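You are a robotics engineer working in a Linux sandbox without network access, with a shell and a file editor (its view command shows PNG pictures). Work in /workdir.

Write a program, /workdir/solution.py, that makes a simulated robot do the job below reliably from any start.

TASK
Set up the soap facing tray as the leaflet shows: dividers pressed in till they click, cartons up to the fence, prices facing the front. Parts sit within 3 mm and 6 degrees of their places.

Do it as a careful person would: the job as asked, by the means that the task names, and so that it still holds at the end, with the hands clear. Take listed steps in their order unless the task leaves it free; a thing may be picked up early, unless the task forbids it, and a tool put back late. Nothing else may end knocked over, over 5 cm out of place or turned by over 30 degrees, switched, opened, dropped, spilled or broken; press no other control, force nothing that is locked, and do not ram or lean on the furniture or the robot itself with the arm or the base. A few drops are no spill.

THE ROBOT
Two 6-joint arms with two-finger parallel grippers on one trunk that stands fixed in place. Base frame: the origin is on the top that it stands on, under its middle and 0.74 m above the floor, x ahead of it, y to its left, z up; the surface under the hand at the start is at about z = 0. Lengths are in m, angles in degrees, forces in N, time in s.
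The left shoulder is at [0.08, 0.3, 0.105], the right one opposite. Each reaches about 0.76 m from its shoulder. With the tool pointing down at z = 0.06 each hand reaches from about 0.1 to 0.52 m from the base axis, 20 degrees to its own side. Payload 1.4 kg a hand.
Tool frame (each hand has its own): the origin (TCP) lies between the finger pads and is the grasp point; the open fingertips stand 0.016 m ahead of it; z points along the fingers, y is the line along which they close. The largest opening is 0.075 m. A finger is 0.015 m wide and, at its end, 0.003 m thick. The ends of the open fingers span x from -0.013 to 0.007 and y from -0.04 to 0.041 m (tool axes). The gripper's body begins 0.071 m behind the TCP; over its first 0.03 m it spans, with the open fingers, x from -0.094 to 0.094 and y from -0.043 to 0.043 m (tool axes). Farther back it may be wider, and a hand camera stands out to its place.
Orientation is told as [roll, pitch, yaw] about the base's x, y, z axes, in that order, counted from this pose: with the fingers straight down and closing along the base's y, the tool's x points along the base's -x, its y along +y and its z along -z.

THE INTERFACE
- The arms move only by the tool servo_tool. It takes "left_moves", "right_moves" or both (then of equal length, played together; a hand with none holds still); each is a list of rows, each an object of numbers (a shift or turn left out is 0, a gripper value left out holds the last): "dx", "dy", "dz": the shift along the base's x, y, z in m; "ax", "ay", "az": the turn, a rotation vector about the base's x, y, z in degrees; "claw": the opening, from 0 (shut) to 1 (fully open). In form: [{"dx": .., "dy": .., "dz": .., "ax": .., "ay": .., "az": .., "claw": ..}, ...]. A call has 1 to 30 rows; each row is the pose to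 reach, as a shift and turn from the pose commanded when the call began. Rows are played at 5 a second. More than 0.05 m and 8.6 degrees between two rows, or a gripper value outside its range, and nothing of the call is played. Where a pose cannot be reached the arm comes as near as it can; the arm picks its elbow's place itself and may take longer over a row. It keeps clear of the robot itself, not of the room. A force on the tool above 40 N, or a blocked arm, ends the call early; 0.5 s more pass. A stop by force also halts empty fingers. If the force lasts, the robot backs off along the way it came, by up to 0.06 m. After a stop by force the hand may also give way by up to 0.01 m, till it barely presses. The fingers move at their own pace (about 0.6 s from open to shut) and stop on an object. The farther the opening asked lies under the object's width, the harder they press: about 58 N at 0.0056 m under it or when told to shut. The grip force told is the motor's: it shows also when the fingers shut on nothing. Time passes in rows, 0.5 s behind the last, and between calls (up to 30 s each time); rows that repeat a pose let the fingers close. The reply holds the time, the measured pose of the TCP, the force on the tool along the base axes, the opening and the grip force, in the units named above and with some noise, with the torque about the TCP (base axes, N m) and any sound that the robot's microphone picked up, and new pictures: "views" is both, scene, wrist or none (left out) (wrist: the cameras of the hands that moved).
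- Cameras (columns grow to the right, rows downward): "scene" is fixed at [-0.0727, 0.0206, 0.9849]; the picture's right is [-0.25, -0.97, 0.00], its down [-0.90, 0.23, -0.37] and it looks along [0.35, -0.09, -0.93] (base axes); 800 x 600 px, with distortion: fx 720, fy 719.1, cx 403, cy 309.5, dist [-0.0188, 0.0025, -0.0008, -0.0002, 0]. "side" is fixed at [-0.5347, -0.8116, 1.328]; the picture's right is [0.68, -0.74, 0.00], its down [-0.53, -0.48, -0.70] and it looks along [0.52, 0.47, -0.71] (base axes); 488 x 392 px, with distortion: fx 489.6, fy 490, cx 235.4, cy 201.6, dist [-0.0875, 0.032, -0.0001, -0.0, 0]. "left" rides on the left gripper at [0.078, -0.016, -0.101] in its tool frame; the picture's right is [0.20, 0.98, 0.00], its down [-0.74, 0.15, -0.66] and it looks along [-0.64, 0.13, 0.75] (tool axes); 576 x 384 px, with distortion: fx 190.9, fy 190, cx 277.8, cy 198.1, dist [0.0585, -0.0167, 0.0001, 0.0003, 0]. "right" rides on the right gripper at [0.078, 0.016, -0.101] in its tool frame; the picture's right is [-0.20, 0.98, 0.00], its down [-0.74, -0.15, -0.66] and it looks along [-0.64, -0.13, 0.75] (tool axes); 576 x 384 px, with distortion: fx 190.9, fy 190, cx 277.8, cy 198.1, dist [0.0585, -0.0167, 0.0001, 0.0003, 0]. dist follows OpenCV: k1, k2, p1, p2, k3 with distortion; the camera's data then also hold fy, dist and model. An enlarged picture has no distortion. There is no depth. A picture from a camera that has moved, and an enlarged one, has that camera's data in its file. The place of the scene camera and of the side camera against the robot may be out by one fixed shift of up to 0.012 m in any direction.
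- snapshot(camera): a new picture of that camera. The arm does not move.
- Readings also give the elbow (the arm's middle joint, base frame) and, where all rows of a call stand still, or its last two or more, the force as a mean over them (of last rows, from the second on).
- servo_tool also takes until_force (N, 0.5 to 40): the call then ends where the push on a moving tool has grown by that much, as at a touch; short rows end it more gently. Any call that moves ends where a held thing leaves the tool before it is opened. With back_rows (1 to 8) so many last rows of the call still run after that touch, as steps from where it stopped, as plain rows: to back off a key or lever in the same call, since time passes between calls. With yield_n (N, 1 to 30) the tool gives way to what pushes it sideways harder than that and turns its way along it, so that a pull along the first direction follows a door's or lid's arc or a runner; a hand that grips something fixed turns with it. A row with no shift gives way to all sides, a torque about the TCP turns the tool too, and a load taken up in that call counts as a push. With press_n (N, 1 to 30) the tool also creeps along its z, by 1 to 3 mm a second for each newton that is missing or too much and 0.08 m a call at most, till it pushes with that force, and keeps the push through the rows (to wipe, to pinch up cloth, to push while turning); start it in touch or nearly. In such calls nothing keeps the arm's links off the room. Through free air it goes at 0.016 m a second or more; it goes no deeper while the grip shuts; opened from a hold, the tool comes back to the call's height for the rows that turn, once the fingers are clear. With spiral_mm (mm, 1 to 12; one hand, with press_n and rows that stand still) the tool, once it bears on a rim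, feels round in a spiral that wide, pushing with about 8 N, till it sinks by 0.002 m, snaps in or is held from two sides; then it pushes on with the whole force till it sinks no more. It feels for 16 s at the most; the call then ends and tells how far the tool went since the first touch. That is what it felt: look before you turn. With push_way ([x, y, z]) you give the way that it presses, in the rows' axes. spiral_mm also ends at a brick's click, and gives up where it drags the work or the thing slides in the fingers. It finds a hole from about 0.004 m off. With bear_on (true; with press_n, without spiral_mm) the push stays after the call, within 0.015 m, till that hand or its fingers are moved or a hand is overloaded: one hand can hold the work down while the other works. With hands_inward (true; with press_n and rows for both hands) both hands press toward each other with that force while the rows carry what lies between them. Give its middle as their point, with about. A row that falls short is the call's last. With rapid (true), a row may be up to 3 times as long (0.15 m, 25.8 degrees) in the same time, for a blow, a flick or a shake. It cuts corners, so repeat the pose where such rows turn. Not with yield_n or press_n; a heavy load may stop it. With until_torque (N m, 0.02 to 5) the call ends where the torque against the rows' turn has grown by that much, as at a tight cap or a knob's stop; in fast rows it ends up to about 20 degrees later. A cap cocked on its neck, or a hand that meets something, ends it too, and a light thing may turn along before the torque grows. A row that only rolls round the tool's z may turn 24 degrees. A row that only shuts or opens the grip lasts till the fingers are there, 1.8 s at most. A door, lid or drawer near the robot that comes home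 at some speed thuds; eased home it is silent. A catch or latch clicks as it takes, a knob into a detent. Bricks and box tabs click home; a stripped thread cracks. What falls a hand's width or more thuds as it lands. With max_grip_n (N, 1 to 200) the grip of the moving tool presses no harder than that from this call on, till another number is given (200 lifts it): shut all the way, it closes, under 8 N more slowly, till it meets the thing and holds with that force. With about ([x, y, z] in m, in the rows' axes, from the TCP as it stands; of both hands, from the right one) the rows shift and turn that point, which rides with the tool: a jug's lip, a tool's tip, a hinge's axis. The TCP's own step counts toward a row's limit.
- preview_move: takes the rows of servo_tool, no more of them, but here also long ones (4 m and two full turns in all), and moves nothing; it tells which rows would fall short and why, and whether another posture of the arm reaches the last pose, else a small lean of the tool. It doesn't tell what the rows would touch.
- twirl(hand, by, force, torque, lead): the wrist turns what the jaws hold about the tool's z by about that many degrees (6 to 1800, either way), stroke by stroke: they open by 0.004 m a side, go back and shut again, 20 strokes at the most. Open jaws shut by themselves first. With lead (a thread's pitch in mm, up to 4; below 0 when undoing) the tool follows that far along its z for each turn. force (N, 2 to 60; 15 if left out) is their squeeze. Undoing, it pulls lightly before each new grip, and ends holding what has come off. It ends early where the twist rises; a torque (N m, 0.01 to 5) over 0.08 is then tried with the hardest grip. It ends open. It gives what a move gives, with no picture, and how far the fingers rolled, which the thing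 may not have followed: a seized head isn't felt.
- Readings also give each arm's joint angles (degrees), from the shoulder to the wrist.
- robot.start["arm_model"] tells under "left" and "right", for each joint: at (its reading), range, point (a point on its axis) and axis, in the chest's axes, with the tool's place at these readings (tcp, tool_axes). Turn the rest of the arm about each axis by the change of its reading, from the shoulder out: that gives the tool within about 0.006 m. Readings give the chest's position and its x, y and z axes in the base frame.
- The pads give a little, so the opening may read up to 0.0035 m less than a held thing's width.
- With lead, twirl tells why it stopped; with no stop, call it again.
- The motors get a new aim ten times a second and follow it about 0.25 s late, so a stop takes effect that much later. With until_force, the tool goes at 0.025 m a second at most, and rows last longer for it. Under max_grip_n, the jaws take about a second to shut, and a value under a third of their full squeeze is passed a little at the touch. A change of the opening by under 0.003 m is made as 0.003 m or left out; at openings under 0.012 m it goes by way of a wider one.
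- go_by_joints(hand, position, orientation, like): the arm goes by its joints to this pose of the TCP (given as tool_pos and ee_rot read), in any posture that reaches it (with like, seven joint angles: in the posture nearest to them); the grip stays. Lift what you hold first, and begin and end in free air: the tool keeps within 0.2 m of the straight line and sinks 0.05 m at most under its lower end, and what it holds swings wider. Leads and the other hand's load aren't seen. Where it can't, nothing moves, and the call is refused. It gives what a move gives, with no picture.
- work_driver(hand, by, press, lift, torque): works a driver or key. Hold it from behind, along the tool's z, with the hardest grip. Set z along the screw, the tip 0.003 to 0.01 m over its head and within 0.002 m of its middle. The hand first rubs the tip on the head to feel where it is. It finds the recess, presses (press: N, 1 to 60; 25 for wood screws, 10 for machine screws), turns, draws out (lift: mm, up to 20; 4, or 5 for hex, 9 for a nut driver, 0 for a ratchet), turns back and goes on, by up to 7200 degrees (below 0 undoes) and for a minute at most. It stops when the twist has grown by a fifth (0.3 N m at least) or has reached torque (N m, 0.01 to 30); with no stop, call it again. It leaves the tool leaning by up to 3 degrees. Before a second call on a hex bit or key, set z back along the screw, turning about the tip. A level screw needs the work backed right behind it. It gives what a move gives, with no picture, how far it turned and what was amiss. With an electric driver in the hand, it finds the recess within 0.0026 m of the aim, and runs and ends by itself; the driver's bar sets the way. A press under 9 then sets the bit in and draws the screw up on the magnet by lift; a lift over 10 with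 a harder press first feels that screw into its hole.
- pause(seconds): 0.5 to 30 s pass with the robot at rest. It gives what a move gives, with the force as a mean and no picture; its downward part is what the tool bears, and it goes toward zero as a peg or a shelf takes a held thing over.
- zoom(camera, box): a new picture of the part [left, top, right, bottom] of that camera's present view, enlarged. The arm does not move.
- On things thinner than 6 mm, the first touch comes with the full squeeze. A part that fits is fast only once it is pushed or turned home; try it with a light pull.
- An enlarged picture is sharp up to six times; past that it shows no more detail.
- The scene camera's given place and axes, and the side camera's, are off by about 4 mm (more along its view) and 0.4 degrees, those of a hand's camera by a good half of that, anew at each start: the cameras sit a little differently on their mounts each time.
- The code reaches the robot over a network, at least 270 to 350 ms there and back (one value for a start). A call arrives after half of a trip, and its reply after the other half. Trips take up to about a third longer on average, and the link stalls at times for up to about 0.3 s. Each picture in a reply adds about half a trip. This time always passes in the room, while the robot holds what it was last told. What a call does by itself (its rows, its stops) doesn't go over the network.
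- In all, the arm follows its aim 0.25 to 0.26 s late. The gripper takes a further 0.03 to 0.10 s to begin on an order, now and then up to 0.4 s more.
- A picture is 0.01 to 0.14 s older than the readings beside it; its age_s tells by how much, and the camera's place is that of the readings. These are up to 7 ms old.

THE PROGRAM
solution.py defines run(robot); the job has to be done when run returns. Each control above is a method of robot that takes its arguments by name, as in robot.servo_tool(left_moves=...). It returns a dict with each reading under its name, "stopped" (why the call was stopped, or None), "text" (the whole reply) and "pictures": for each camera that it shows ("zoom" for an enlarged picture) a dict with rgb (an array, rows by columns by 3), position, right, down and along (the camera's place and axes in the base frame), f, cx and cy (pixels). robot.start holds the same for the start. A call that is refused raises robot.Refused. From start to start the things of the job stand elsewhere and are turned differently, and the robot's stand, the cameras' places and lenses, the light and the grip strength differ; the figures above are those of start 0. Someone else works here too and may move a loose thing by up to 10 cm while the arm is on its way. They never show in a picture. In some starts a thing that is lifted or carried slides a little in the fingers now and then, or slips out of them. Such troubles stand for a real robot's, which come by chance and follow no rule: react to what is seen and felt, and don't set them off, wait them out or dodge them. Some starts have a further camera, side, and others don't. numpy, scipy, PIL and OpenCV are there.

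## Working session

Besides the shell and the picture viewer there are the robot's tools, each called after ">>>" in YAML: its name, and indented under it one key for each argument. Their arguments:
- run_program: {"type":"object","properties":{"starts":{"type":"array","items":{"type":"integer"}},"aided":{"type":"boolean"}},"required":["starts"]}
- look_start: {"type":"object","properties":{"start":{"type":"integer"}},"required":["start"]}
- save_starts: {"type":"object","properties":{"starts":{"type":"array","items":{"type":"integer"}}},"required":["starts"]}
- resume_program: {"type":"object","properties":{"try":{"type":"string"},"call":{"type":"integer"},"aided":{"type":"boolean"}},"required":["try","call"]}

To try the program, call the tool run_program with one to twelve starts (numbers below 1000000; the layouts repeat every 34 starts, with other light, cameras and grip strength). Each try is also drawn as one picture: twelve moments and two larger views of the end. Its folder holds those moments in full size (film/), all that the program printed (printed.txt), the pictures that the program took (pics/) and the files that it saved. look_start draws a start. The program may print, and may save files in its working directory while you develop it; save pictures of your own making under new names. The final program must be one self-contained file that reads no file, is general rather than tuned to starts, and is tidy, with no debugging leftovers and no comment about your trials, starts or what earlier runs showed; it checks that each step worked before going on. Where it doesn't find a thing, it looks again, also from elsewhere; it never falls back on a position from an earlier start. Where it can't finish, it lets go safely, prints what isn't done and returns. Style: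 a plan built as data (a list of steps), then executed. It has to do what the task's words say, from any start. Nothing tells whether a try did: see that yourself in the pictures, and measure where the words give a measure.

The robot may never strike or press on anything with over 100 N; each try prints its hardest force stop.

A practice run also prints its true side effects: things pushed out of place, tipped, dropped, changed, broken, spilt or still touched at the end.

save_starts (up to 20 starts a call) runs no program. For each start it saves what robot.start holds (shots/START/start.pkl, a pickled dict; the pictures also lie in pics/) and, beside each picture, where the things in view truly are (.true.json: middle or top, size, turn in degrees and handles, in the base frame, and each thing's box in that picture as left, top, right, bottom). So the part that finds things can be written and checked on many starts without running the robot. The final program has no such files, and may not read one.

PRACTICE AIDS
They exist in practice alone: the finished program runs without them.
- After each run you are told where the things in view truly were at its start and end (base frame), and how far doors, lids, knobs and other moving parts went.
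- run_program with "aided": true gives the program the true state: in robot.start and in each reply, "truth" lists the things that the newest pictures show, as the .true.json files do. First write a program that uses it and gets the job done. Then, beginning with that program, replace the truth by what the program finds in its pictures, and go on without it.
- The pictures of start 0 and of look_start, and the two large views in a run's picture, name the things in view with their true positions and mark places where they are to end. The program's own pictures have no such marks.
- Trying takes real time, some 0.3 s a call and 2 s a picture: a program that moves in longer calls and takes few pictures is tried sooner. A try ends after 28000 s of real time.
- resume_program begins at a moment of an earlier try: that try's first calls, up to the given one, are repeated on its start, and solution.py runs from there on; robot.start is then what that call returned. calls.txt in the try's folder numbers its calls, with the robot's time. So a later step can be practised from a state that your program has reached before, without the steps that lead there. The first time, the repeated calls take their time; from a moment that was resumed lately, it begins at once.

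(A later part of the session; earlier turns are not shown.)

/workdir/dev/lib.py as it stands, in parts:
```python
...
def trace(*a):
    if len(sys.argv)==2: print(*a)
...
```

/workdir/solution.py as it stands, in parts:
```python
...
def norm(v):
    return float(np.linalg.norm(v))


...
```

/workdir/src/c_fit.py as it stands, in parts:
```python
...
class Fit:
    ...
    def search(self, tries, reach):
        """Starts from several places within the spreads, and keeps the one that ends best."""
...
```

>>> run_program:
  starts: [109,112,113,115,116,117,119,120,121,122,123,126]

```text
start 109: the program ran to its end; ended at 2865 s after 1620 calls; force stops 0; side effects: none; picture: runs/032_start109/film.png
truly, at the start (base frame, m): facing tray base middle [0.372, -0.204, 0.016], turned 83.0 degrees; pull sled middle [0.425, 0.155, 0.027], turned 102.0 degrees; pull sled middle [0.434, 0.056, 0.027], turned -83.0 degrees; pull sled middle [0.41, -0.028, 0.027], turned -97.0 degrees; front fence middle [0.494, -0.187, 0.023], turned -90.0 degrees; pink price ticket middle [0.292, -0.354, 0.005], turned 11.0 degrees; pink soap carton middle [0.161, -0.345, 0.036], turned -105.0 degrees; pink soap carton middle [0.429, -0.388, 0.036], turned -91.0 degrees; green price ticket middle [0.232, -0.065, 0.005], turned 160.0 degrees; green soap carton middle [0.334, -0.495, 0.036], turned -88.0 degrees; green soap carton middle [0.356, -0.407, 0.036], turned -97.0 degrees; yellow price ticket middle [0.165, -0.173, 0.005], turned 168.0 degrees; yellow soap carton middle [0.169, -0.472, 0.036], turned -70.0 degrees; yellow soap carton middle [0.513, -0.379, 0.036], turned -102.0 degrees; lane divider middle [0.213, 0.112, 0.033], turned -89.0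 degrees; lane divider middle [0.213, 0.072, 0.033], turned -89.0 degrees
truly, at the end (base frame, m): facing tray base middle [0.372, -0.204, 0.016], turned 83.0 degrees; pull sled middle [0.392, -0.207, 0.037], turned 83.0 degrees; pull sled middle [0.4, -0.137, 0.037], turned 83.0 degrees; pull sled middle [0.384, -0.276, 0.037], turned 83.0 degrees; front fence middle [0.421, -0.209, 0.028], turned -97.0 degrees; pink price ticket middle [0.413, -0.28, 0.04], turned 83.0 degrees; pink soap carton middle [0.359, -0.272, 0.05], turned 84.0 degrees; pink soap carton middle [0.392, -0.278, 0.05], turned -94.0 degrees; green price ticket middle [0.421, -0.209, 0.04], turned 84.0 degrees; green soap carton middle [0.4, -0.208, 0.05], turned -94.0 degrees; green soap carton middle [0.367, -0.204, 0.05], turned -97.0 degrees; yellow price ticket middle [0.43, -0.14, 0.04], turned 83.0 degrees; yellow soap carton middle [0.407, -0.138, 0.05], turned -97.0 degrees; yellow soap carton middle [0.375, -0.132, 0.05], turned -97.0 degrees; lane divider middle [0.382, -0.099, 0.033], turned -97.0 degrees; lane divider middle [0.373, -0.169, 0.033], turned -97.0 degrees
At the sled: the sled does not go between its guides.
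At the sled: the sled does not go between its guides.
At the sled: the sled does not go between its guides.
At the yellow carton: the right camera does not show the yellow carton as expected.

start 112: the program ran to its end; ended at 1489 s after 769 calls; force stops 0; side effects: none; picture: runs/032_start112/film.png
truly, at the start (base frame, m): facing tray base middle [0.378, -0.028, 0.016], turned -90.0 degrees; pull sled middle [0.504, 0.358, 0.027], turned 174.0 degrees; pull sled middle [0.467, 0.243, 0.027], turned -87.0 degrees; pull sled middle [0.448, 0.164, 0.027], turned -84.0 degrees; front fence middle [0.496, -0.024, 0.023], turned -85.0 degrees; pink price ticket middle [0.237, -0.267, 0.005], turned 90.0 degrees; pink soap carton middle [0.23, -0.176, 0.036], turned 88.0 degrees; pink soap carton middle [0.456, -0.231, 0.036], turned -91.0 degrees; green price ticket middle [0.175, 0.204, 0.005], turned 165.0 degrees; green soap carton middle [0.377, -0.311, 0.036], turned -99.0 degrees; green soap carton middle [0.322, -0.203, 0.036], turned -69.0 degrees; yellow price ticket middle [0.385, 0.233, 0.005], turned -89.0 degrees; yellow soap carton middle [0.293, -0.319, 0.036], turned -66.0 degrees; yellow soap carton middle [0.481, -0.327, 0.036], turned -116.0 degrees; lane divider middle [0.289, 0.32, 0.033], turned -92.0 degrees; lane divider middle [0.288, 0.28, 0.033], turned -92.0 degrees
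truly, at the end (base frame, m): facing tray base middle [0.378, -0.028, 0.016], turned -90.0 degrees; pull sled middle [0.357, 0.043, 0.037], turned -91.0 degrees; pull sled middle [0.355, -0.098, 0.037], turned -89.0 degrees; pull sled middle [0.357, -0.027, 0.037], turned -91.0 degrees; front fence middle [0.328, -0.028, 0.028], turned -90.0 degrees; pink price ticket middle [0.328, 0.042, 0.04], turned -90.0 degrees; pink soap carton middle [0.35, 0.043, 0.05], turned 90.0 degrees; pink soap carton middle [0.38, 0.043, 0.05], turned -90.0 degrees; green price ticket middle [0.328, -0.028, 0.04], turned -91.0 degrees; green soap carton middle [0.349, -0.027, 0.05], turned -90.0 degrees; green soap carton middle [0.38, -0.028, 0.05], turned -91.0 degrees; yellow price ticket middle [0.327, -0.096, 0.04], turned -91.0 degrees; yellow soap carton middle [0.348, -0.096, 0.05], turned -90.0 degrees; yellow soap carton middle [0.38, -0.097, 0.05], turned -91.0 degrees; lane divider middle [0.381, 0.077, 0.033], turned -90.0 degrees; lane divider middle [0.38, 0.007, 0.033], turned -90.0 degrees

start 113: the program ran to its end; ended at 1823 s after 955 calls; force stops 0; side effects: none; picture: runs/032_start113/film.png
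truly, at the start (base frame, m): facing tray base middle [0.396, 0.108, 0.016], turned -92.0 degrees; pull sled middle [0.473, 0.431, 0.027], turned -80.0 degrees; pull sled middle [0.461, 0.351, 0.027], turned -104.0 degrees; pull sled middle [0.454, 0.28, 0.027], turned -90.0 degrees; front fence middle [0.511, 0.108, 0.023], turned -88.0 degrees; pink price ticket middle [0.203, 0.323, 0.005], turned -93.0 degrees; pink soap carton middle [0.289, -0.089, 0.036], turned -97.0 degrees; pink soap carton middle [0.494, -0.114, 0.036], turned -88.0 degrees; green price ticket middle [0.33, -0.257, 0.005], turned -54.0 degrees; green soap carton middle [0.393, -0.213, 0.036], turned 156.0 degrees; green soap carton middle [0.424, -0.112, 0.036], turned -92.0 degrees; yellow price ticket middle [0.18, 0.022, 0.005], turned -95.0 degrees; yellow soap carton middle [0.21, -0.206, 0.036], turned -66.0 degrees; yellow soap carton middle [0.353, -0.115, 0.036], turned -91.0 degrees; lane divider middle [0.309, 0.419, 0.033], turned -93.0 degrees; lane divider middle [0.307, 0.379, 0.033], turned -93.0 degrees
truly, at the end (base frame, m): facing tray base middle [0.396, 0.108, 0.016], turned -92.0 degrees; pull sled middle [0.372, 0.038, 0.037], turned -92.0 degrees; pull sled middle [0.378, 0.179, 0.037], turned -92.0 degrees; pull sled middle [0.375, 0.109, 0.037], turned -92.0 degrees; front fence middle [0.346, 0.109, 0.028], turned -92.0 degrees; pink price ticket middle [0.348, 0.181, 0.04], turned -92.0 degrees; pink soap carton middle [0.369, 0.179, 0.05], turned -92.0 degrees; pink soap carton middle [0.401, 0.179, 0.05], turned 89.0 degrees; green price ticket middle [0.346, 0.111, 0.04], turned -92.0 degrees; green soap carton middle [0.369, 0.108, 0.05], turned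 -91.0 degrees; green soap carton middle [0.4, 0.108, 0.05], turned -91.0 degrees; yellow price ticket middle [0.344, 0.041, 0.04], turned -92.0 degrees; yellow soap carton middle [0.397, 0.037, 0.05], turned 89.0 degrees; yellow soap carton middle [0.365, 0.039, 0.05], turned -91.0 degrees; lane divider middle [0.402, 0.213, 0.033], turned -92.0 degrees; lane divider middle [0.4, 0.143, 0.033], turned -92.0 degrees
At the pink ticket: the right hand cannot come over its goal.
At the green carton: something is in the way of the green carton.

start 115: the program ran to its end; ended at 1768 s after 950 calls; force stops 0; side effects: none; picture: runs/032_start115/film.png
truly, at the start (base frame, m): facing tray base middle [0.387, -0.028, 0.016], turned -91.0 degrees; pull sled middle [0.477, 0.323, 0.027], turned -101.0 degrees; pull sled middle [0.468, 0.25, 0.027], turned -86.0 degrees; pull sled middle [0.392, 0.141, 0.027], turned -89.0 degrees; front fence middle [0.506, 0.005, 0.023], turned -91.0 degrees; pink price ticket middle [0.164, 0.018, 0.005], turned -42.0 degrees; pink soap carton middle [0.283, -0.215, 0.036], turned 172.0 degrees; pink soap carton middle [0.485, -0.231, 0.036], turned -88.0 degrees; green price ticket middle [0.244, -0.095, 0.011], turned -116.0 degrees; green soap carton middle [0.397, -0.311, 0.036], turned 154.0 degrees; green soap carton middle [0.401, -0.236, 0.036], turned -76.0 degrees; yellow price ticket middle [0.221, -0.151, 0.005], turned -64.0 degrees; yellow soap carton middle [0.24, -0.316, 0.036], turned -67.0 degrees; yellow soap carton middle [0.578, -0.248, 0.036], turned -71.0 degrees; lane divider middle [0.197, 0.321, 0.033], turned -83.0 degrees; lane divider middle [0.201, 0.281, 0.033], turned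 -83.0 degrees
truly, at the end (base frame, m): facing tray base middle [0.387, -0.028, 0.016], turned -91.0 degrees; pull sled middle [0.366, -0.027, 0.037], turned -91.0 degrees; pull sled middle [0.368, 0.043, 0.037], turned -90.0 degrees; pull sled middle [0.366, -0.097, 0.037], turned -91.0 degrees; front fence middle [0.338, -0.027, 0.028], turned -91.0 degrees; pink price ticket middle [0.338, 0.044, 0.04], turned -91.0 degrees; pink soap carton middle [0.391, 0.042, 0.05], turned 89.0 degrees; pink soap carton middle [0.36, 0.043, 0.05], turned -91.0 degrees; green price ticket middle [0.337, -0.027, 0.04], turned -91.0 degrees; green soap carton middle [0.391, -0.027, 0.05], turned -91.0 degrees; green soap carton middle [0.359, -0.028, 0.05], turned -91.0 degrees; yellow price ticket middle [0.336, -0.098, 0.04], turned -91.0 degrees; yellow soap carton middle [0.358, -0.097, 0.05], turned -91.0 degrees; yellow soap carton middle [0.389, -0.097, 0.05], turned -91.0 degrees; lane divider middle [0.391, 0.077, 0.033], turned -91.0 degrees; lane divider middle [0.39, 0.007, 0.033], turned -91.0 degrees
At the divider: the left arm was stopped: the pose is out of its reach.
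At the divider: the left arm was stopped: the pose is out of its reach.
At the green ticket: the green ticket lies another way than it seemed to.
At the green carton: the right arm was stopped: stopped in row 6 (right hand): the held thing left the tool; the commanded pose is now the measured one.
The green carton has slipped out of the right hand.
At the green carton: the right hand has no free way down.

start 116: the program ran to its end; ended at 1811 s after 906 calls; force stops 0; side effects: none; picture: runs/032_start116/film.png
truly, at the start (base frame, m): facing tray base middle [0.392, 0.016, 0.016], turned -92.0 degrees; pull sled middle [0.378, 0.346, 0.027], turned 76.0 degrees; pull sled middle [0.41, 0.259, 0.027], turned -89.0 degrees; pull sled middle [0.455, 0.198, 0.027], turned 90.0 degrees; front fence middle [0.505, -0.01, 0.023], turned -90.0 degrees; pink price ticket middle [0.265, -0.285, 0.005], turned -87.0 degrees; pink soap carton middle [0.175, -0.143, 0.036], turned -69.0 degrees; pink soap carton middle [0.448, -0.17, 0.036], turned -116.0 degrees; green price ticket middle [0.544, -0.172, 0.005], turned 95.0 degrees; green soap carton middle [0.397, -0.336, 0.036], turned -101.0 degrees; green soap carton middle [0.36, -0.207, 0.036], turned -109.0 degrees; yellow price ticket middle [0.272, -0.117, 0.005], turned -116.0 degrees; yellow soap carton middle [0.318, -0.322, 0.036], turned -115.0 degrees; yellow soap carton middle [0.471, -0.317, 0.036], turned -65.0 degrees; lane divider middle [0.205, 0.292, 0.033], turned -86.0 degrees; lane divider middle [0.208, 0.252, 0.033], turned -86.0 degrees
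truly, at the end (base frame, m): facing tray base middle [0.392, 0.016, 0.016], turned -92.0 degrees; pull sled middle [0.37, 0.017, 0.037], turned -93.0 degrees; pull sled middle [0.368, -0.052, 0.037], turned -92.0 degrees; pull sled middle [0.373, 0.087, 0.037], turned -93.0 degrees; front fence middle [0.343, 0.018, 0.028], turned -92.0 degrees; pink price ticket middle [0.345, 0.089, 0.04], turned -93.0 degrees; pink soap carton middle [0.367, 0.088, 0.05], turned -93.0 degrees; pink soap carton middle [0.397, 0.086, 0.05], turned 87.0 degrees; green price ticket middle [0.343, 0.019, 0.04], turned -92.0 degrees; green soap carton middle [0.363, 0.018, 0.05], turned -92.0 degrees; green soap carton middle [0.395, 0.016, 0.05], turned -92.0 degrees; yellow price ticket middle [0.34, -0.052, 0.04], turned -93.0 degrees; yellow soap carton middle [0.36, -0.052, 0.05], turned -92.0 degrees; yellow soap carton middle [0.393, -0.054, 0.05], turned -92.0 degrees; lane divider middle [0.398, 0.121, 0.033], turned -92.0 degrees; lane divider middle [0.396, 0.051, 0.033], turned -92.0 degrees

start 117: the program ran to its end; ended at 1829 s after 966 calls; force stops 0; side effects: none; picture: runs/032_start117/film.png
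truly, at the start (base frame, m): facing tray base middle [0.378, -0.001, 0.016], turned -91.0 degrees; pull sled middle [0.371, 0.356, 0.027], turned -106.0 degrees; pull sled middle [0.445, 0.258, 0.027], turned -102.0 degrees; pull sled middle [0.389, 0.179, 0.027], turned -89.0 degrees; front fence middle [0.49, 0.007, 0.023], turned -89.0 degrees; pink price ticket middle [0.176, -0.087, 0.005], turned 150.0 degrees; pink soap carton middle [0.195, -0.199, 0.036], turned -119.0 degrees; pink soap carton middle [0.457, -0.178, 0.036], turned -114.0 degrees; green price ticket middle [0.234, 0.08, 0.006], turned 89.0 degrees; green soap carton middle [0.399, -0.306, 0.036], turned -62.0 degrees; green soap carton middle [0.357, -0.181, 0.036], turned -73.0 degrees; yellow price ticket middle [0.264, 0.154, 0.005], turned -7.0 degrees; yellow soap carton middle [0.286, -0.296, 0.036], turned -115.0 degrees; yellow soap carton middle [0.572, -0.222, 0.036], turned 100.0 degrees; lane divider middle [0.224, 0.334, 0.033], turned -86.0 degrees; lane divider middle [0.227, 0.294, 0.033], turned -86.0 degrees
truly, at the end (base frame, m): facing tray base middle [0.378, -0.001, 0.016], turned -91.0 degrees; pull sled middle [0.358, 0.07, 0.037], turned -91.0 degrees; pull sled middle [0.358, -0.001, 0.037], turned -91.0 degrees; pull sled middle [0.357, -0.071, 0.037], turned -91.0 degrees; front fence middle [0.329, 0.0, 0.028], turned -91.0 degrees; pink price ticket middle [0.329, 0.07, 0.04], turned -91.0 degrees; pink soap carton middle [0.35, 0.07, 0.05], turned -90.0 degrees; pink soap carton middle [0.382, 0.07, 0.05], turned -90.0 degrees; green price ticket middle [0.328, -0.001, 0.04], turned -91.0 degrees; green soap carton middle [0.382, 0.0, 0.05], turned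 -91.0 degrees; green soap carton middle [0.35, 0.0, 0.05], turned -90.0 degrees; yellow price ticket middle [0.327, -0.071, 0.04], turned -91.0 degrees; yellow soap carton middle [0.349, -0.071, 0.05], turned -90.0 degrees; yellow soap carton middle [0.38, -0.07, 0.05], turned 90.0 degrees; lane divider middle [0.382, 0.104, 0.033], turned -91.0 degrees; lane divider middle [0.381, 0.034, 0.033], turned -91.0 degrees
At the pink carton: the right arm was stopped: stopped in row 6 (right hand): the held thing left the tool; the commanded pose is now the measured one.
The pink carton has slipped out of the right hand.

start 119: the program ran to its end; ended at 2034 s after 1111 calls; force stops 0; side effects: none; picture: runs/032_start119/film.png
truly, at the start (base frame, m): facing tray base middle [0.365, 0.014, 0.016], turned -93.0 degrees; pull sled middle [0.144, 0.235, 0.027], turned 177.0 degrees; pull sled middle [0.445, 0.311, 0.027], turned 160.0 degrees; pull sled middle [0.464, 0.195, 0.027], turned -77.0 degrees; front fence middle [0.479, -0.024, 0.023], turned -95.0 degrees; pink price ticket middle [0.157, 0.108, 0.005], turned 44.0 degrees; pink soap carton middle [0.232, -0.243, 0.036], turned -103.0 degrees; pink soap carton middle [0.497, -0.189, 0.036], turned -62.0 degrees; green price ticket middle [0.213, -0.048, 0.005], turned -83.0 degrees; green soap carton middle [0.402, -0.299, 0.036], turned -122.0 degrees; green soap carton middle [0.412, -0.165, 0.036], turned -48.0 degrees; yellow price ticket middle [0.274, -0.181, 0.005], turned 171.0 degrees; yellow soap carton middle [0.279, -0.362, 0.036], turned 131.0 degrees; yellow soap carton middle [0.515, -0.323, 0.036], turned -88.0 degrees; lane divider middle [0.291, 0.329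, 0.033], turned -88.0 degrees; lane divider middle [0.293, 0.289, 0.033], turned -88.0 degrees
truly, at the end (base frame, m): facing tray base middle [0.365, 0.014, 0.016], turned -93.0 degrees; pull sled middle [0.346, 0.085, 0.037], turned -93.0 degrees; pull sled middle [0.344, 0.015, 0.037], turned -93.0 degrees; pull sled middle [0.342, -0.055, 0.037], turned -93.0 degrees; front fence middle [0.315, 0.017, 0.028], turned -93.0 degrees; pink price ticket middle [0.318, 0.088, 0.04], turned -93.0 degrees; pink soap carton middle [0.34, 0.087, 0.05], turned -92.0 degrees; pink soap carton middle [0.372, 0.084, 0.05], turned -92.0 degrees; green price ticket middle [0.315, 0.017, 0.04], turned -93.0 degrees; green soap carton middle [0.37, 0.014, 0.05], turned -92.0 degrees; green soap carton middle [0.337, 0.016, 0.05], turned -94.0 degrees; yellow price ticket middle [0.311, -0.054, 0.04], turned -93.0 degrees; yellow soap carton middle [0.366, -0.055, 0.05], turned 88.0 degrees; yellow soap carton middle [0.333, -0.054, 0.05], turned -93.0 degrees; lane divider middle [0.369, 0.049, 0.033], turned -92.0 degrees; lane divider middle [0.366, -0.021, 0.033], turned -93.0 degrees
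At the pink ticket: the left camera does not show the pink ticket as expected.
At the pink ticket: the pink ticket lies another way than it seemed to.

start 120: the program ran to its end; ended at 1675 s after 858 calls; force stops 0; side effects: none; picture: runs/032_start120/film.png
truly, at the start (base frame, m): facing tray base middle [0.37, -0.006, 0.016], turned -90.0 degrees; pull sled middle [0.476, 0.342, 0.027], turned -96.0 degrees; pull sled middle [0.457, 0.252, 0.027], turned -88.0 degrees; pull sled middle [0.455, 0.176, 0.027], turned -93.0 degrees; front fence middle [0.506, 0.015, 0.023], turned -85.0 degrees; pink price ticket middle [0.227, -0.326, 0.005], turned 69.0 degrees; pink soap carton middle [0.19, -0.139, 0.036], turned -70.0 degrees; pink soap carton middle [0.442, -0.222, 0.036], turned -81.0 degrees; green price ticket middle [0.191, 0.141, 0.005], turned -39.0 degrees; green soap carton middle [0.306, -0.214, 0.036], turned -110.0 degrees; green soap carton middle [0.383, -0.25, 0.036], turned -81.0 degrees; yellow price ticket middle [0.198, 0.275, 0.005], turned -167.0 degrees; yellow soap carton middle [0.168, -0.253, 0.036], turned -59.0 degrees; yellow soap carton middle [0.57, -0.265, 0.036], turned 43.0 degrees; lane divider middle [0.298, 0.333, 0.033], turned -89.0 degrees; lane divider middle [0.299, 0.293, 0.033], turned -89.0 degrees
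truly, at the end (base frame, m): facing tray base middle [0.37, -0.006, 0.016], turned -90.0 degrees; pull sled middle [0.347, 0.064, 0.037], turned -90.0 degrees; pull sled middle [0.35, -0.076, 0.037], turned -89.0 degrees; pull sled middle [0.348, -0.006, 0.037], turned -90.0 degrees; front fence middle [0.32, -0.007, 0.028], turned -90.0 degrees; pink price ticket middle [0.319, 0.064, 0.04], turned -90.0 degrees; pink soap carton middle [0.341, 0.064, 0.05], turned -90.0 degrees; pink soap carton middle [0.373, 0.064, 0.05], turned -90.0 degrees; green price ticket middle [0.32, -0.007, 0.04], turned -90.0 degrees; green soap carton middle [0.373, -0.006, 0.05], turned 91.0 degrees; green soap carton middle [0.342, -0.006, 0.05], turned -90.0 degrees; yellow price ticket middle [0.32, -0.077, 0.04], turned -89.0 degrees; yellow soap carton middle [0.168, -0.253, 0.036], turned -59.0 degrees; yellow soap carton middle [0.342, -0.076, 0.05], turned 91.0 degrees; lane divider middle [0.372, 0.029, 0.033], turned -90.0 degrees; lane divider middle [0.372, -0.041, 0.033], turned -90.0 degrees
At the green carton: the right hand has no free way down.
At the yellow carton: no hand can bring the yellow carton to its place.
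At the yellow carton: no hand can bring the yellow carton to its place.
At the yellow carton: no hand can bring the yellow carton to its place.
At the yellow carton: no hand can bring the yellow carton to its place.
At the yellow carton: no hand can bring the yellow carton to its place.
At the yellow carton: no hand can bring the yellow carton to its place.
At the yellow carton: no hand can bring the yellow carton to its place.
At the yellow carton: no hand can bring the yellow carton to its place.
At the yellow carton: no hand can bring the yellow carton to its place.
At the yellow carton: no hand can bring the yellow carton to its place.
At the yellow carton: no hand can bring the yellow carton to its place.
At the yellow carton: no hand can bring the yellow carton to its place.
At the yellow carton: no hand can bring the yellow carton to its place.
At the yellow carton: no hand can bring the yellow carton to its place.
At the yellow carton: no hand can bring the yellow carton to its place.
At the yellow carton: no hand can bring the yellow carton to its place.
Giving up: the yellow carton cannot be brought to its place.
Not done: the yellow carton at (70, 3.8, 50) mm on the tray.

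start 121: the program ran to its end; ended at 2106 s after 1152 calls; force stops 0; side effects: none; picture: runs/032_start121/film.png
truly, at the start (base frame, m): facing tray base middle [0.374, -0.013, 0.016], turned -97.0 degrees; pull sled middle [0.533, 0.325, 0.027], turned -84.0 degrees; pull sled middle [0.384, 0.281, 0.027], turned -119.0 degrees; pull sled middle [0.439, 0.186, 0.027], turned -98.0 degrees; front fence middle [0.499, 0.019, 0.023], turned -92.0 degrees; pink price ticket middle [0.229, -0.159, 0.005], turned -95.0 degrees; pink soap carton middle [0.286, -0.19, 0.036], turned -123.0 degrees; pink soap carton middle [0.523, -0.174, 0.036], turned -84.0 degrees; green price ticket middle [0.224, 0.12, 0.005], turned 171.0 degrees; green soap carton middle [0.397, -0.327, 0.036], turned -74.0 degrees; green soap carton middle [0.409, -0.211, 0.036], turned -51.0 degrees; yellow price ticket middle [0.168, -0.138, 0.005], turned -162.0 degrees; yellow soap carton middle [0.145, -0.211, 0.036], turned -39.0 degrees; yellow soap carton middle [0.45, -0.309, 0.036], turned -91.0 degrees; lane divider middle [0.18, 0.307, 0.033], turned -78.0 degrees; lane divider middle [0.188, 0.268, 0.033], turned -78.0 degrees
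truly, at the end (base frame, m): facing tray base middle [0.374, -0.013, 0.016], turned -97.0 degrees; pull sled middle [0.362, 0.059, 0.037], turned -97.0 degrees; pull sled middle [0.345, -0.08, 0.037], turned -97.0 degrees; pull sled middle [0.353, -0.011, 0.037], turned -97.0 degrees; front fence middle [0.325, -0.008, 0.028], turned -97.0 degrees; pink price ticket middle [0.333, 0.062, 0.04], turned -97.0 degrees; pink soap carton middle [0.354, 0.06, 0.05], turned -97.0 degrees; pink soap carton middle [0.386, 0.055, 0.05], turned 83.0 degrees; green price ticket middle [0.325, -0.008, 0.04], turned -97.0 degrees; green soap carton middle [0.347, -0.01, 0.05], turned -96.0 degrees; green soap carton middle [0.378, -0.015, 0.05], turned -97.0 degrees; yellow price ticket middle [0.317, -0.079, 0.04], turned -97.0 degrees; yellow soap carton middle [0.37, -0.083, 0.05], turned 83.0 degrees; yellow soap carton middle [0.338, -0.079, 0.05], turned -96.0 degrees; lane divider middle [0.389, 0.091, 0.033], turned 83.0 degrees; lane divider middle [0.381, 0.021, 0.033], turned -96.0 degrees
At the divider: the divider sticks in its guides.

start 122: the program ran to its end; ended at 1524 s after 798 calls; force stops 0; side effects: none; picture: runs/032_start122/film.png
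truly, at the start (base frame, m): facing tray base middle [0.37, -0.043, 0.016], turned -93.0 degrees; pull sled middle [0.569, 0.357, 0.027], turned -88.0 degrees; pull sled middle [0.409, 0.279, 0.027], turned 171.0 degrees; pull sled middle [0.451, 0.158, 0.027], turned -66.0 degrees; front fence middle [0.493, -0.078, 0.023], turned -91.0 degrees; pink price ticket middle [0.213, -0.242, 0.005], turned 77.0 degrees; pink soap carton middle [0.177, -0.132, 0.036], turned -102.0 degrees; pink soap carton middle [0.537, -0.205, 0.036], turned -77.0 degrees; green price ticket middle [0.177, 0.179, 0.005], turned -74.0 degrees; green soap carton middle [0.278, -0.227, 0.036], turned -101.0 degrees; green soap carton middle [0.355, -0.279, 0.036], turned 1.0 degrees; yellow price ticket middle [0.201, 0.243, 0.005], turned 99.0 degrees; yellow soap carton middle [0.399, -0.36, 0.036], turned -61.0 degrees; yellow soap carton middle [0.553, -0.283, 0.036], turned -114.0 degrees; lane divider middle [0.304, 0.278, 0.033], turned -93.0 degrees; lane divider middle [0.301, 0.238, 0.033], turned -93.0 degrees
truly, at the end (base frame, m): facing tray base middle [0.37, -0.043, 0.016], turned -93.0 degrees; pull sled middle [0.353, 0.028, 0.037], turned -93.0 degrees; pull sled middle [0.35, -0.042, 0.037], turned -93.0 degrees; pull sled middle [0.346, -0.112, 0.037], turned -93.0 degrees; front fence middle [0.32, -0.041, 0.028], turned -93.0 degrees; pink price ticket middle [0.324, 0.031, 0.04], turned -93.0 degrees; pink soap carton middle [0.346, 0.028, 0.05], turned -94.0 degrees; pink soap carton middle [0.377, 0.027, 0.05], turned -94.0 degrees; green price ticket middle [0.32, -0.04, 0.04], turned -93.0 degrees; green soap carton middle [0.341, -0.042, 0.05],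 turned -93.0 degrees; green soap carton middle [0.373, -0.042, 0.05], turned -94.0 degrees; yellow price ticket middle [0.316, -0.112, 0.04], turned -94.0 degrees; yellow soap carton middle [0.338, -0.112, 0.05], turned -93.0 degrees; yellow soap carton middle [0.371, -0.113, 0.05], turned -93.0 degrees; lane divider middle [0.374, -0.008, 0.033], turned -93.0 degrees; lane divider middle [0.378, 0.062, 0.033], turned -93.0 degrees
At the green ticket: the left arm was stopped: the pose is out of its reach.

start 123: the program ran to its end; ended at 1478 s after 776 calls; force stops 0; side effects: none; picture: runs/032_start123/film.png
truly, at the start (base frame, m): facing tray base middle [0.383, -0.006, 0.016], turned -88.0 degrees; pull sled middle [0.445, 0.337, 0.027], turned -98.0 degrees; pull sled middle [0.425, 0.258, 0.027], turned -91.0 degrees; pull sled middle [0.452, 0.175, 0.027], turned -96.0 degrees; front fence middle [0.505, -0.01, 0.023], turned -90.0 degrees; pink price ticket middle [0.199, 0.274, 0.005], turned 102.0 degrees; pink soap carton middle [0.3, -0.232, 0.036], turned 38.0 degrees; pink soap carton middle [0.544, -0.156, 0.036], turned -98.0 degrees; green price ticket middle [0.527, -0.235, 0.005], turned 79.0 degrees; green soap carton middle [0.364, -0.333, 0.036], turned -128.0 degrees; green soap carton middle [0.378, -0.224, 0.036], turned 47.0 degrees; yellow price ticket middle [0.182, -0.058, 0.005], turned 155.0 degrees; yellow soap carton middle [0.158, -0.194, 0.036], turned -70.0 degrees; yellow soap carton middle [0.484, -0.282, 0.036], turned -116.0 degrees; lane divider middle [0.296, 0.278, 0.033], turned -91.0 degrees; lane divider middle [0.295, 0.238, 0.033], turned -91.0 degrees
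truly, at the end (base frame, m): facing tray base middle [0.383, -0.006, 0.016], turned -88.0 degrees; pull sled middle [0.361, -0.007, 0.037], turned -88.0 degrees; pull sled middle [0.365, -0.077, 0.037], turned -87.0 degrees; pull sled middle [0.359, 0.063, 0.037], turned -88.0 degrees; front fence middle [0.333, -0.008, 0.028], turned -88.0 degrees; pink price ticket middle [0.33, 0.063, 0.04], turned -88.0 degrees; pink soap carton middle [0.351, 0.064, 0.05], turned 92.0 degrees; pink soap carton middle [0.384, 0.065, 0.05], turned -88.0 degrees; green price ticket middle [0.332, -0.008, 0.04], turned -88.0 degrees; green soap carton middle [0.354, -0.007, 0.05], turned -88.0 degrees; green soap carton middle [0.385, -0.005, 0.05], turned 92.0 degrees; yellow price ticket middle [0.335, -0.079, 0.04], turned -88.0 degrees; yellow soap carton middle [0.388, -0.076, 0.05], turned -87.0 degrees; yellow soap carton middle [0.358, -0.078, 0.05], turned -87.0 degrees; lane divider middle [0.387, -0.041, 0.033], turned -87.0 degrees; lane divider middle [0.384, 0.029, 0.033], turned -87.0 degrees

start 126: the program ran to its end; ended at 1406 s after 732 calls; force stops 0; side effects: none; picture: runs/032_start126/film.png
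truly, at the start (base frame, m): facing tray base middle [0.388, 0.0, 0.016], turned -91.0 degrees; pull sled middle [0.51, 0.365, 0.027], turned -90.0 degrees; pull sled middle [0.453, 0.267, 0.027], turned -103.0 degrees; pull sled middle [0.454, 0.186, 0.027], turned -79.0 degrees; front fence middle [0.499, 0.015, 0.023], turned -86.0 degrees; pink price ticket middle [0.274, 0.041, 0.005], turned 74.0 degrees; pink soap carton middle [0.306, -0.204, 0.036], turned 120.0 degrees; pink soap carton middle [0.456, -0.204, 0.036], turned -76.0 degrees; green price ticket middle [0.372, -0.159, 0.005], turned 0.0 degrees; green soap carton middle [0.383, -0.356, 0.036], turned 11.0 degrees; green soap carton middle [0.396, -0.228, 0.036], turned -76.0 degrees; yellow price ticket middle [0.205, -0.148, 0.005], turned 53.0 degrees; yellow soap carton middle [0.333, -0.288, 0.036], turned 56.0 degrees; yellow soap carton middle [0.456, -0.332, 0.036], turned -77.0 degrees; lane divider middle [0.306, 0.308, 0.033], turned -116.0 degrees; lane divider middle [0.289, 0.272, 0.033], turned -116.0 degrees
truly, at the end (base frame, m): facing tray base middle [0.388, 0.0, 0.016], turned -91.0 degrees; pull sled middle [0.365, -0.069, 0.037], turned -92.0 degrees; pull sled middle [0.368, 0.071, 0.037], turned -91.0 degrees; pull sled middle [0.367, 0.001, 0.037], turned -92.0 degrees; front fence middle [0.339, 0.001, 0.028], turned -91.0 degrees; pink price ticket middle [0.339, 0.07, 0.04], turned -91.0 degrees; pink soap carton middle [0.393, 0.07, 0.05], turned 89.0 degrees; pink soap carton middle [0.361, 0.071, 0.05], turned -91.0 degrees; green price ticket middle [0.338, 0.0, 0.04], turned -91.0 degrees; green soap carton middle [0.392, 0.001, 0.05], turned 89.0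 degrees; green soap carton middle [0.36, 0.0, 0.05], turned -91.0 degrees; yellow price ticket middle [0.337, -0.067, 0.04], turned -91.0 degrees; yellow soap carton middle [0.358, -0.069, 0.05], turned 88.0 degrees; yellow soap carton middle [0.39, -0.069, 0.05], turned -91.0 degrees; lane divider middle [0.389, -0.105, 0.033], turned -91.0 degrees; lane divider middle [0.39, -0.035, 0.033], turned -91.0 degrees
```

```bash
cd /workdir && cat > dev/judge2.py <<'EOF'
"""compact: start trayx trayy yaw | s x y a | f .. | pt/gt/yt | pc/gc/yc | d   (mm)"""
import sys,numpy as np
L={'p':-70,'g':0,'y':70}
for line in sys.stdin:
    P=[p.split() for p in line.split('|')]; s,cx,cy,yaw=P[0]; c=np.array([cx,cy],float); yaw=float(yaw); r=np.radians(yaw); R=np.array([[np.cos(r),np.sin(r)],[-np.sin(r),np.cos(r)]]); out=[]
    for k,*v in P[1:]:
        for x,y,a in np.array(v,float).reshape(-1,3):
            G={'s':[(x_,-21) for x_ in L.values()],'f':[(0,-49.4)],'d':[(x_,3.4) for x_ in(-105,-35,35,105)]}.get(k) or ([(L[k[0]],-49.4)] if k[1]=='t' else [(L[k[0]],y_) for y_ in(-27.8,3.2)])
            e=min((R@((x,y)-c)-g for g in G),key=np.linalg.norm); per=360 if k=='s' or k[-1]=='t' else 180; da=(a-yaw+per/2)%per-per/2
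            out.append((round(float(np.linalg.norm(e)),1),k,np.round(e,1).tolist(),float(da)))
    print(s,len(out),sorted(out,reverse=True)[:2],'worst turn',max(abs(o[3]) for o in out))
EOF
python dev/judge2.py <<'EOF'
109 372 -204 83|s 392 -207 83 400 -137 83 384 -276 83|f 421 -209 -97|pt 413 -280 83|pc 359 -272 84 392 -278 -94|gt 421 -209 84|gc 400 -208 -94 367 -204 -97|yt 430 -140 83|yc 407 -138 -97 375 -132 -97
112 378 -28 -90|s 357 43 -91 355 -98 -89 357 -27 -91|f 328 -28 -90|pt 328 42 -90|pc 350 43 90 380 43 -90|gt 328 -28 -91|gc 349 -27 -90 380 -28 -91|yt 327 -96 -91|yc 348 -96 -90 380 -97 -91
113 396 108 -92|s 372 38 -92 378 179 -92 375 109 -92|f 346 109 -92|pt 348 181 -92|pc 369 179 -92 401 179 89|gt 346 111 -92|gc 369 108 -91 400 108 -91|yt 344 41 -92|yc 397 37 89 365 39 -91
115 387 -28 -91|s 366 -27 -91 368 43 -90 366 -97 -91|f 338 -27 -91|pt 338 44 -91|pc 391 42 89 360 43 -91|gt 337 -27 -91|gc 391 -27 -91 359 -28 -91|yt 336 -98 -91|yc 358 -97 -91 389 -97 -91
116 392 16 -92|s 370 17 -93 368 -52 -92 373 87 -93|f 343 18 -92|pt 345 89 -93|pc 367 88 -93 397 86 87|gt 343 19 -92|gc 363 18 -92 395 16 -92|yt 340 -52 -93|yc 360 -52 -92 393 -54 -92
117 378 -1 -91|s 358 70 -91 358 -1 -91 357 -71 -91|f 329 0 -91|pt 329 70 -91|pc 350 70 -90 382 70 -90|gt 328 -1 -91|gc 382 0 -91 350 0 -90|yt 327 -71 -91|yc 349 -71 -90 380 -70 90
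119 365 14 -93|s 346 85 -93 344 15 -93 342 -55 -93|f 315 17 -93|pt 318 88 -93|pc 340 87 -92 372 84 -92|gt 315 17 -93|gc 370 14 -92 337 16 -94|yt 311 -54 -93|yc 366 -55 88 333 -54 -93
121 374 -13 -97|s 362 59 -97 345 -80 -97 353 -11 -97|f 325 -8 -97|pt 333 62 -97|pc 354 60 -97 386 55 83|gt 325 -8 -97|gc 347 -10 -96 378 -15 -97|yt 317 -79 -97|yc 370 -83 83 338 -79 -96
122 370 -43 -93|s 353 28 -93 350 -42 -93 346 -112 -93|f 320 -41 -93|pt 324 31 -93|pc 346 28 -94 377 27 -94|gt 320 -40 -93|gc 341 -42 -93 373 -42 -94|yt 316 -112 -94|yc 338 -112 -93 371 -113 -93
123 383 -6 -88|s 361 -7 -88 365 -77 -87 359 63 -88|f 333 -8 -88|pt 330 63 -88|pc 351 64 92 384 65 -88|gt 332 -8 -88|gc 354 -7 -88 385 -5 92|yt 335 -79 -88|yc 388 -76 -87 358 -78 -87
126 388 0 -91|s 365 -69 -92 368 71 -91 367 1 -92|f 339 1 -91|pt 339 70 -91|pc 393 70 89 361 71 -91|gt 338 0 -91|gc 392 1 89 360 0 -91|yt 337 -67 -91|yc 358 -69 88 390 -69 -91
EOF
cp solution.py /workdir/dev/solution_032.py
```

```text
109 13 [(3.2, 'yc', [1.8, 2.6], 0.0), (1.9, 'gc', [-0.6, 1.8], 0.0)] worst turn 3.0
112 13 [(3.0, 'yc', [-2.0, -2.2], 0.0), (2.6, 'yt', [-2.0, -1.6], -1.0)] worst turn 1.0
113 13 [(1.7, 'pt', [-1.3, -1.1], 0.0), (1.7, 'pc', [-0.0, -1.7], 0.0)] worst turn 1.0
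115 13 [(1.4, 's', [-0.6, 1.2], 0.0), (1.4, 'pt', [-1.1, -0.8], 0.0)] worst turn 1.0
116 13 [(2.0, 'yc', [-0.9, -1.8], 0.0), (1.6, 'gc', [-1.0, -1.3], 0.0)] worst turn 1.0
117 13 [(1.5, 'pc', [-0.5, -1.4], 1.0), (1.3, 's', [0.4, 1.2], 0.0)] worst turn 1.0
119 13 [(2.0, 'pt', [-1.4, -1.4], 0.0), (1.9, 'pc', [-1.6, -1.0], 1.0)] worst turn 1.0
121 13 [(2.6, 'yt', [2.5, 0.9], 0.0), (1.8, 'gc', [1.5, 1.0], 0.0)] worst turn 1.0
122 13 [(2.0, 'yt', [1.7, -0.9], -1.0), (1.5, 'yc', [-0.1, 1.5], 0.0)] worst turn 1.0
123 13 [(2.0, 'pc', [-1.1, -1.7], 0.0), (1.7, 'yt', [1.3, -1.1], 0.0)] worst turn 1.0
126 13 [(2.2, 'yt', [-2.1, -0.4], 0.0), (1.3, 'gc', [-1.1, 0.8], 0.0)] worst turn 1.0
```

View /workdir/runs/032_start120/film.png

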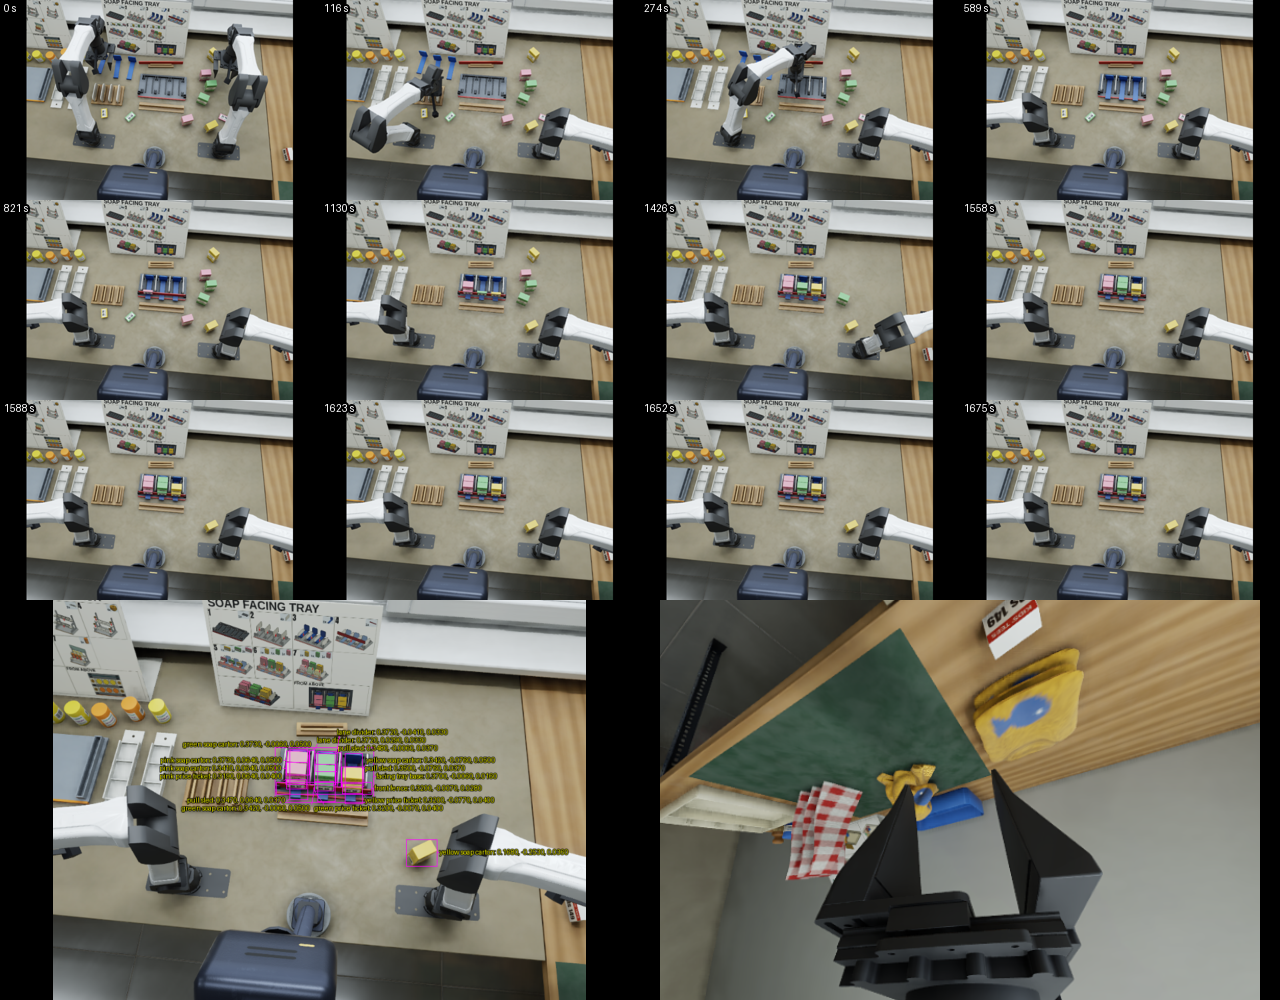

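```bash
cd /workdir && export OMP_NUM_THREADS=1 && cat > dev/t_first.py <<'EOF'
"""where parts end after each placement (own estimate, tray frame, against nominal)"""
import sys,re,glob,numpy as np,collections
np.set_printoptions(precision=2,suppress=True,linewidth=200)
S=collections.defaultdict(list); F=collections.defaultdict(list)
for d in [d for a in sys.argv[1:] for d in sorted(glob.glob(f'/workdir/runs/{a}*'))]:
    step=None; last={}; inplace=False; got=False
    for l in open(d+'/trace.txt'):
        m=re.search(r"===== \('(.*?)', \((.*?)\)\)",l)
        if m: step=m[1],np.array(m[2].split(','),float); got=False
        if ' route ' in l: inplace='in place' in l
        if 'RESULT' in l: got=True
        m=re.search(r'seated (.*?) ([\d.]+) [\d.]+ \[.*true \[(.*?)\] tilt \d+ est-true \[(.*?)\]',l)
        if m:
            t=np.array(m[3].split(),float); e=np.array(m[4].split(),float); est=(t+e)[:2]; kind=m[1].split()[-1]
            nom=np.array([70*round(t[0]/70),{'sled':-21,'fence':-49.4,'ticket':-49.4}.get(kind,3.2 if t[1]>-10 else -27.8)])
            if abs(t[1])<60: last[kind,*nom]=(est-nom,t[:2]-nom)
            if got and m[1]==step[0] and np.linalg.norm(est-step[1][:2])<8: S[kind,nom[1],inplace].append(est-nom); got=False
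    for k,v in last.items(): F[k[0],k[2]].append(v)
for k,v in sorted(S.items()): v=np.array(v); print(k,len(v),'mean',v.mean(0),'sd',v.std(0),'share>1.4',(np.linalg.norm(v,axis=1)>1.4).mean().round(2))
for k,v in sorted(F.items()): v=np.array(v); print('final',k,len(v),'est mean',v[:,0].mean(0),'sd',v[:,0].std(0),'max',np.linalg.norm(v[:,0],axis=1).max().round(1),'| true mean',v[:,1].mean(0),'sd',v[:,1].std(0),'| est-true sd',(v[:,0]-v[:,1]).std(0))
EOF
python dev/t_first.py 030 031; grep -c "" runs/032_start109/calls.txt; cat runs/032_start109/printed.txt
```

```text
('carton', np.float64(-27.8), False) 63 mean [-0.19 -0.56] sd [0.85 0.81] share>1.4 0.3
('carton', np.float64(-27.8), True) 34 mean [-0.01 -0.66] sd [1.03 0.7 ] share>1.4 0.35
('carton', np.float64(3.2), False) 64 mean [-0.27 -0.04] sd [0.81 0.91] share>1.4 0.27
('carton', np.float64(3.2), True) 23 mean [0.01 0.41] sd [0.5  1.05] share>1.4 0.3
('divider', np.float64(3.2), False) 1 mean [35.  -1.4] sd [0. 0.] share>1.4 1.0
('divider', np.float64(3.2), True) 7 mean [35.  -1.4] sd [0. 0.] share>1.4 1.0
('fence', np.float64(-49.4), False) 22 mean [0.29 0.06] sd [0.56 0.29] share>1.4 0.05
('sled', np.int64(-21), False) 66 mean [-0.23 -0.07] sd [0.33 0.83] share>1.4 0.06
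('sled', np.int64(-21), True) 10 mean [-0.01 -1.04] sd [0.25 0.97] share>1.4 0.5
('ticket', np.float64(-49.4), False) 63 mean [-0.12 -0.23] sd [1.24 0.34] share>1.4 0.33
('ticket', np.float64(-49.4), True) 20 mean [-0.22 -0.27] sd [1.01 0.33] share>1.4 0.25
final ('carton', np.float64(-27.8)) 63 est mean [-0.08 -0.66] sd [0.65 0.51] max 2.0 | true mean [ 0.04 -0.62] sd [0.73 0.76] | est-true sd [0.48 0.53]
final ('carton', np.float64(3.2)) 63 est mean [-0.1  0.3] sd [0.51 0.64] max 2.0 | true mean [-0.03 -0.09] sd [0.63 0.74] | est-true sd [0.47 0.55]
final ('divider', np.float64(3.2)) 1 est mean [35.  -1.9] sd [0. 0.] max 35.1 | true mean [35.  -0.1] sd [0. 0.] | est-true sd [0. 0.]
final ('fence', np.float64(-49.4)) 22 est mean [ 0.33 -0.19] sd [0.6  2.06] max 9.7 | true mean [-0.28 -0.24] sd [2.69 0.98] | est-true sd [3.05 1.3 ]
final ('sled', np.int64(-21)) 66 est mean [-0.2  -0.11] sd [0.36 0.76] max 1.8 | true mean [-0.09 -0.25] sd [0.49 0.83] | est-true sd [0.51 0.43]
final ('ticket', np.float64(-49.4)) 64 est mean [-0.17  0.64] sd [0.87 8.9 ] max 71.2 | true mean [-0.25  0.79] sd [1.16 8.99] | est-true sd [0.88 0.55]
1620
At the sled: the sled does not go between its guides.
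At the sled: the sled does not go between its guides.
At the sled: the sled does not go between its guides.
At the yellow carton: the right camera does not show the yellow carton as expected.
```

```bash
cd /workdir && ls && wc -l src/*.py solution.py && cmp solution.py dev/solution_032.py && echo same && ls runs | tail -30
```

```text
__pycache__
build.sh
dev
parked
pics
runs
shots
solution.py
src
start0
tidy.sh
v
   169 src/a_geom.py
   115 src/b_models.py
   376 src/c_fit.py
    95 src/d_kin.py
   272 src/e_find.py
   370 src/f_world.py
   261 src/g_arm.py
   155 src/h_room.py
   356 src/i_plan.py
    11 src/j_job0.py
   302 src/k_rig.py
   345 src/l_skill.py
   156 src/m_job.py
  3035 solution.py
  6018 total
same
030_start57
030_start59
030_start60
030_start62
030_start63
030_start65
030_start66
030_start67
031_start57
031_start67
031_start68
031_start70
031_start71
031_start72
031_start73
031_start74
031_start76
031_start77
032_start109
032_start112
032_start113
032_start115
032_start116
032_start117
032_start119
032_start120
032_start121
032_start122
032_start123
032_start126
```

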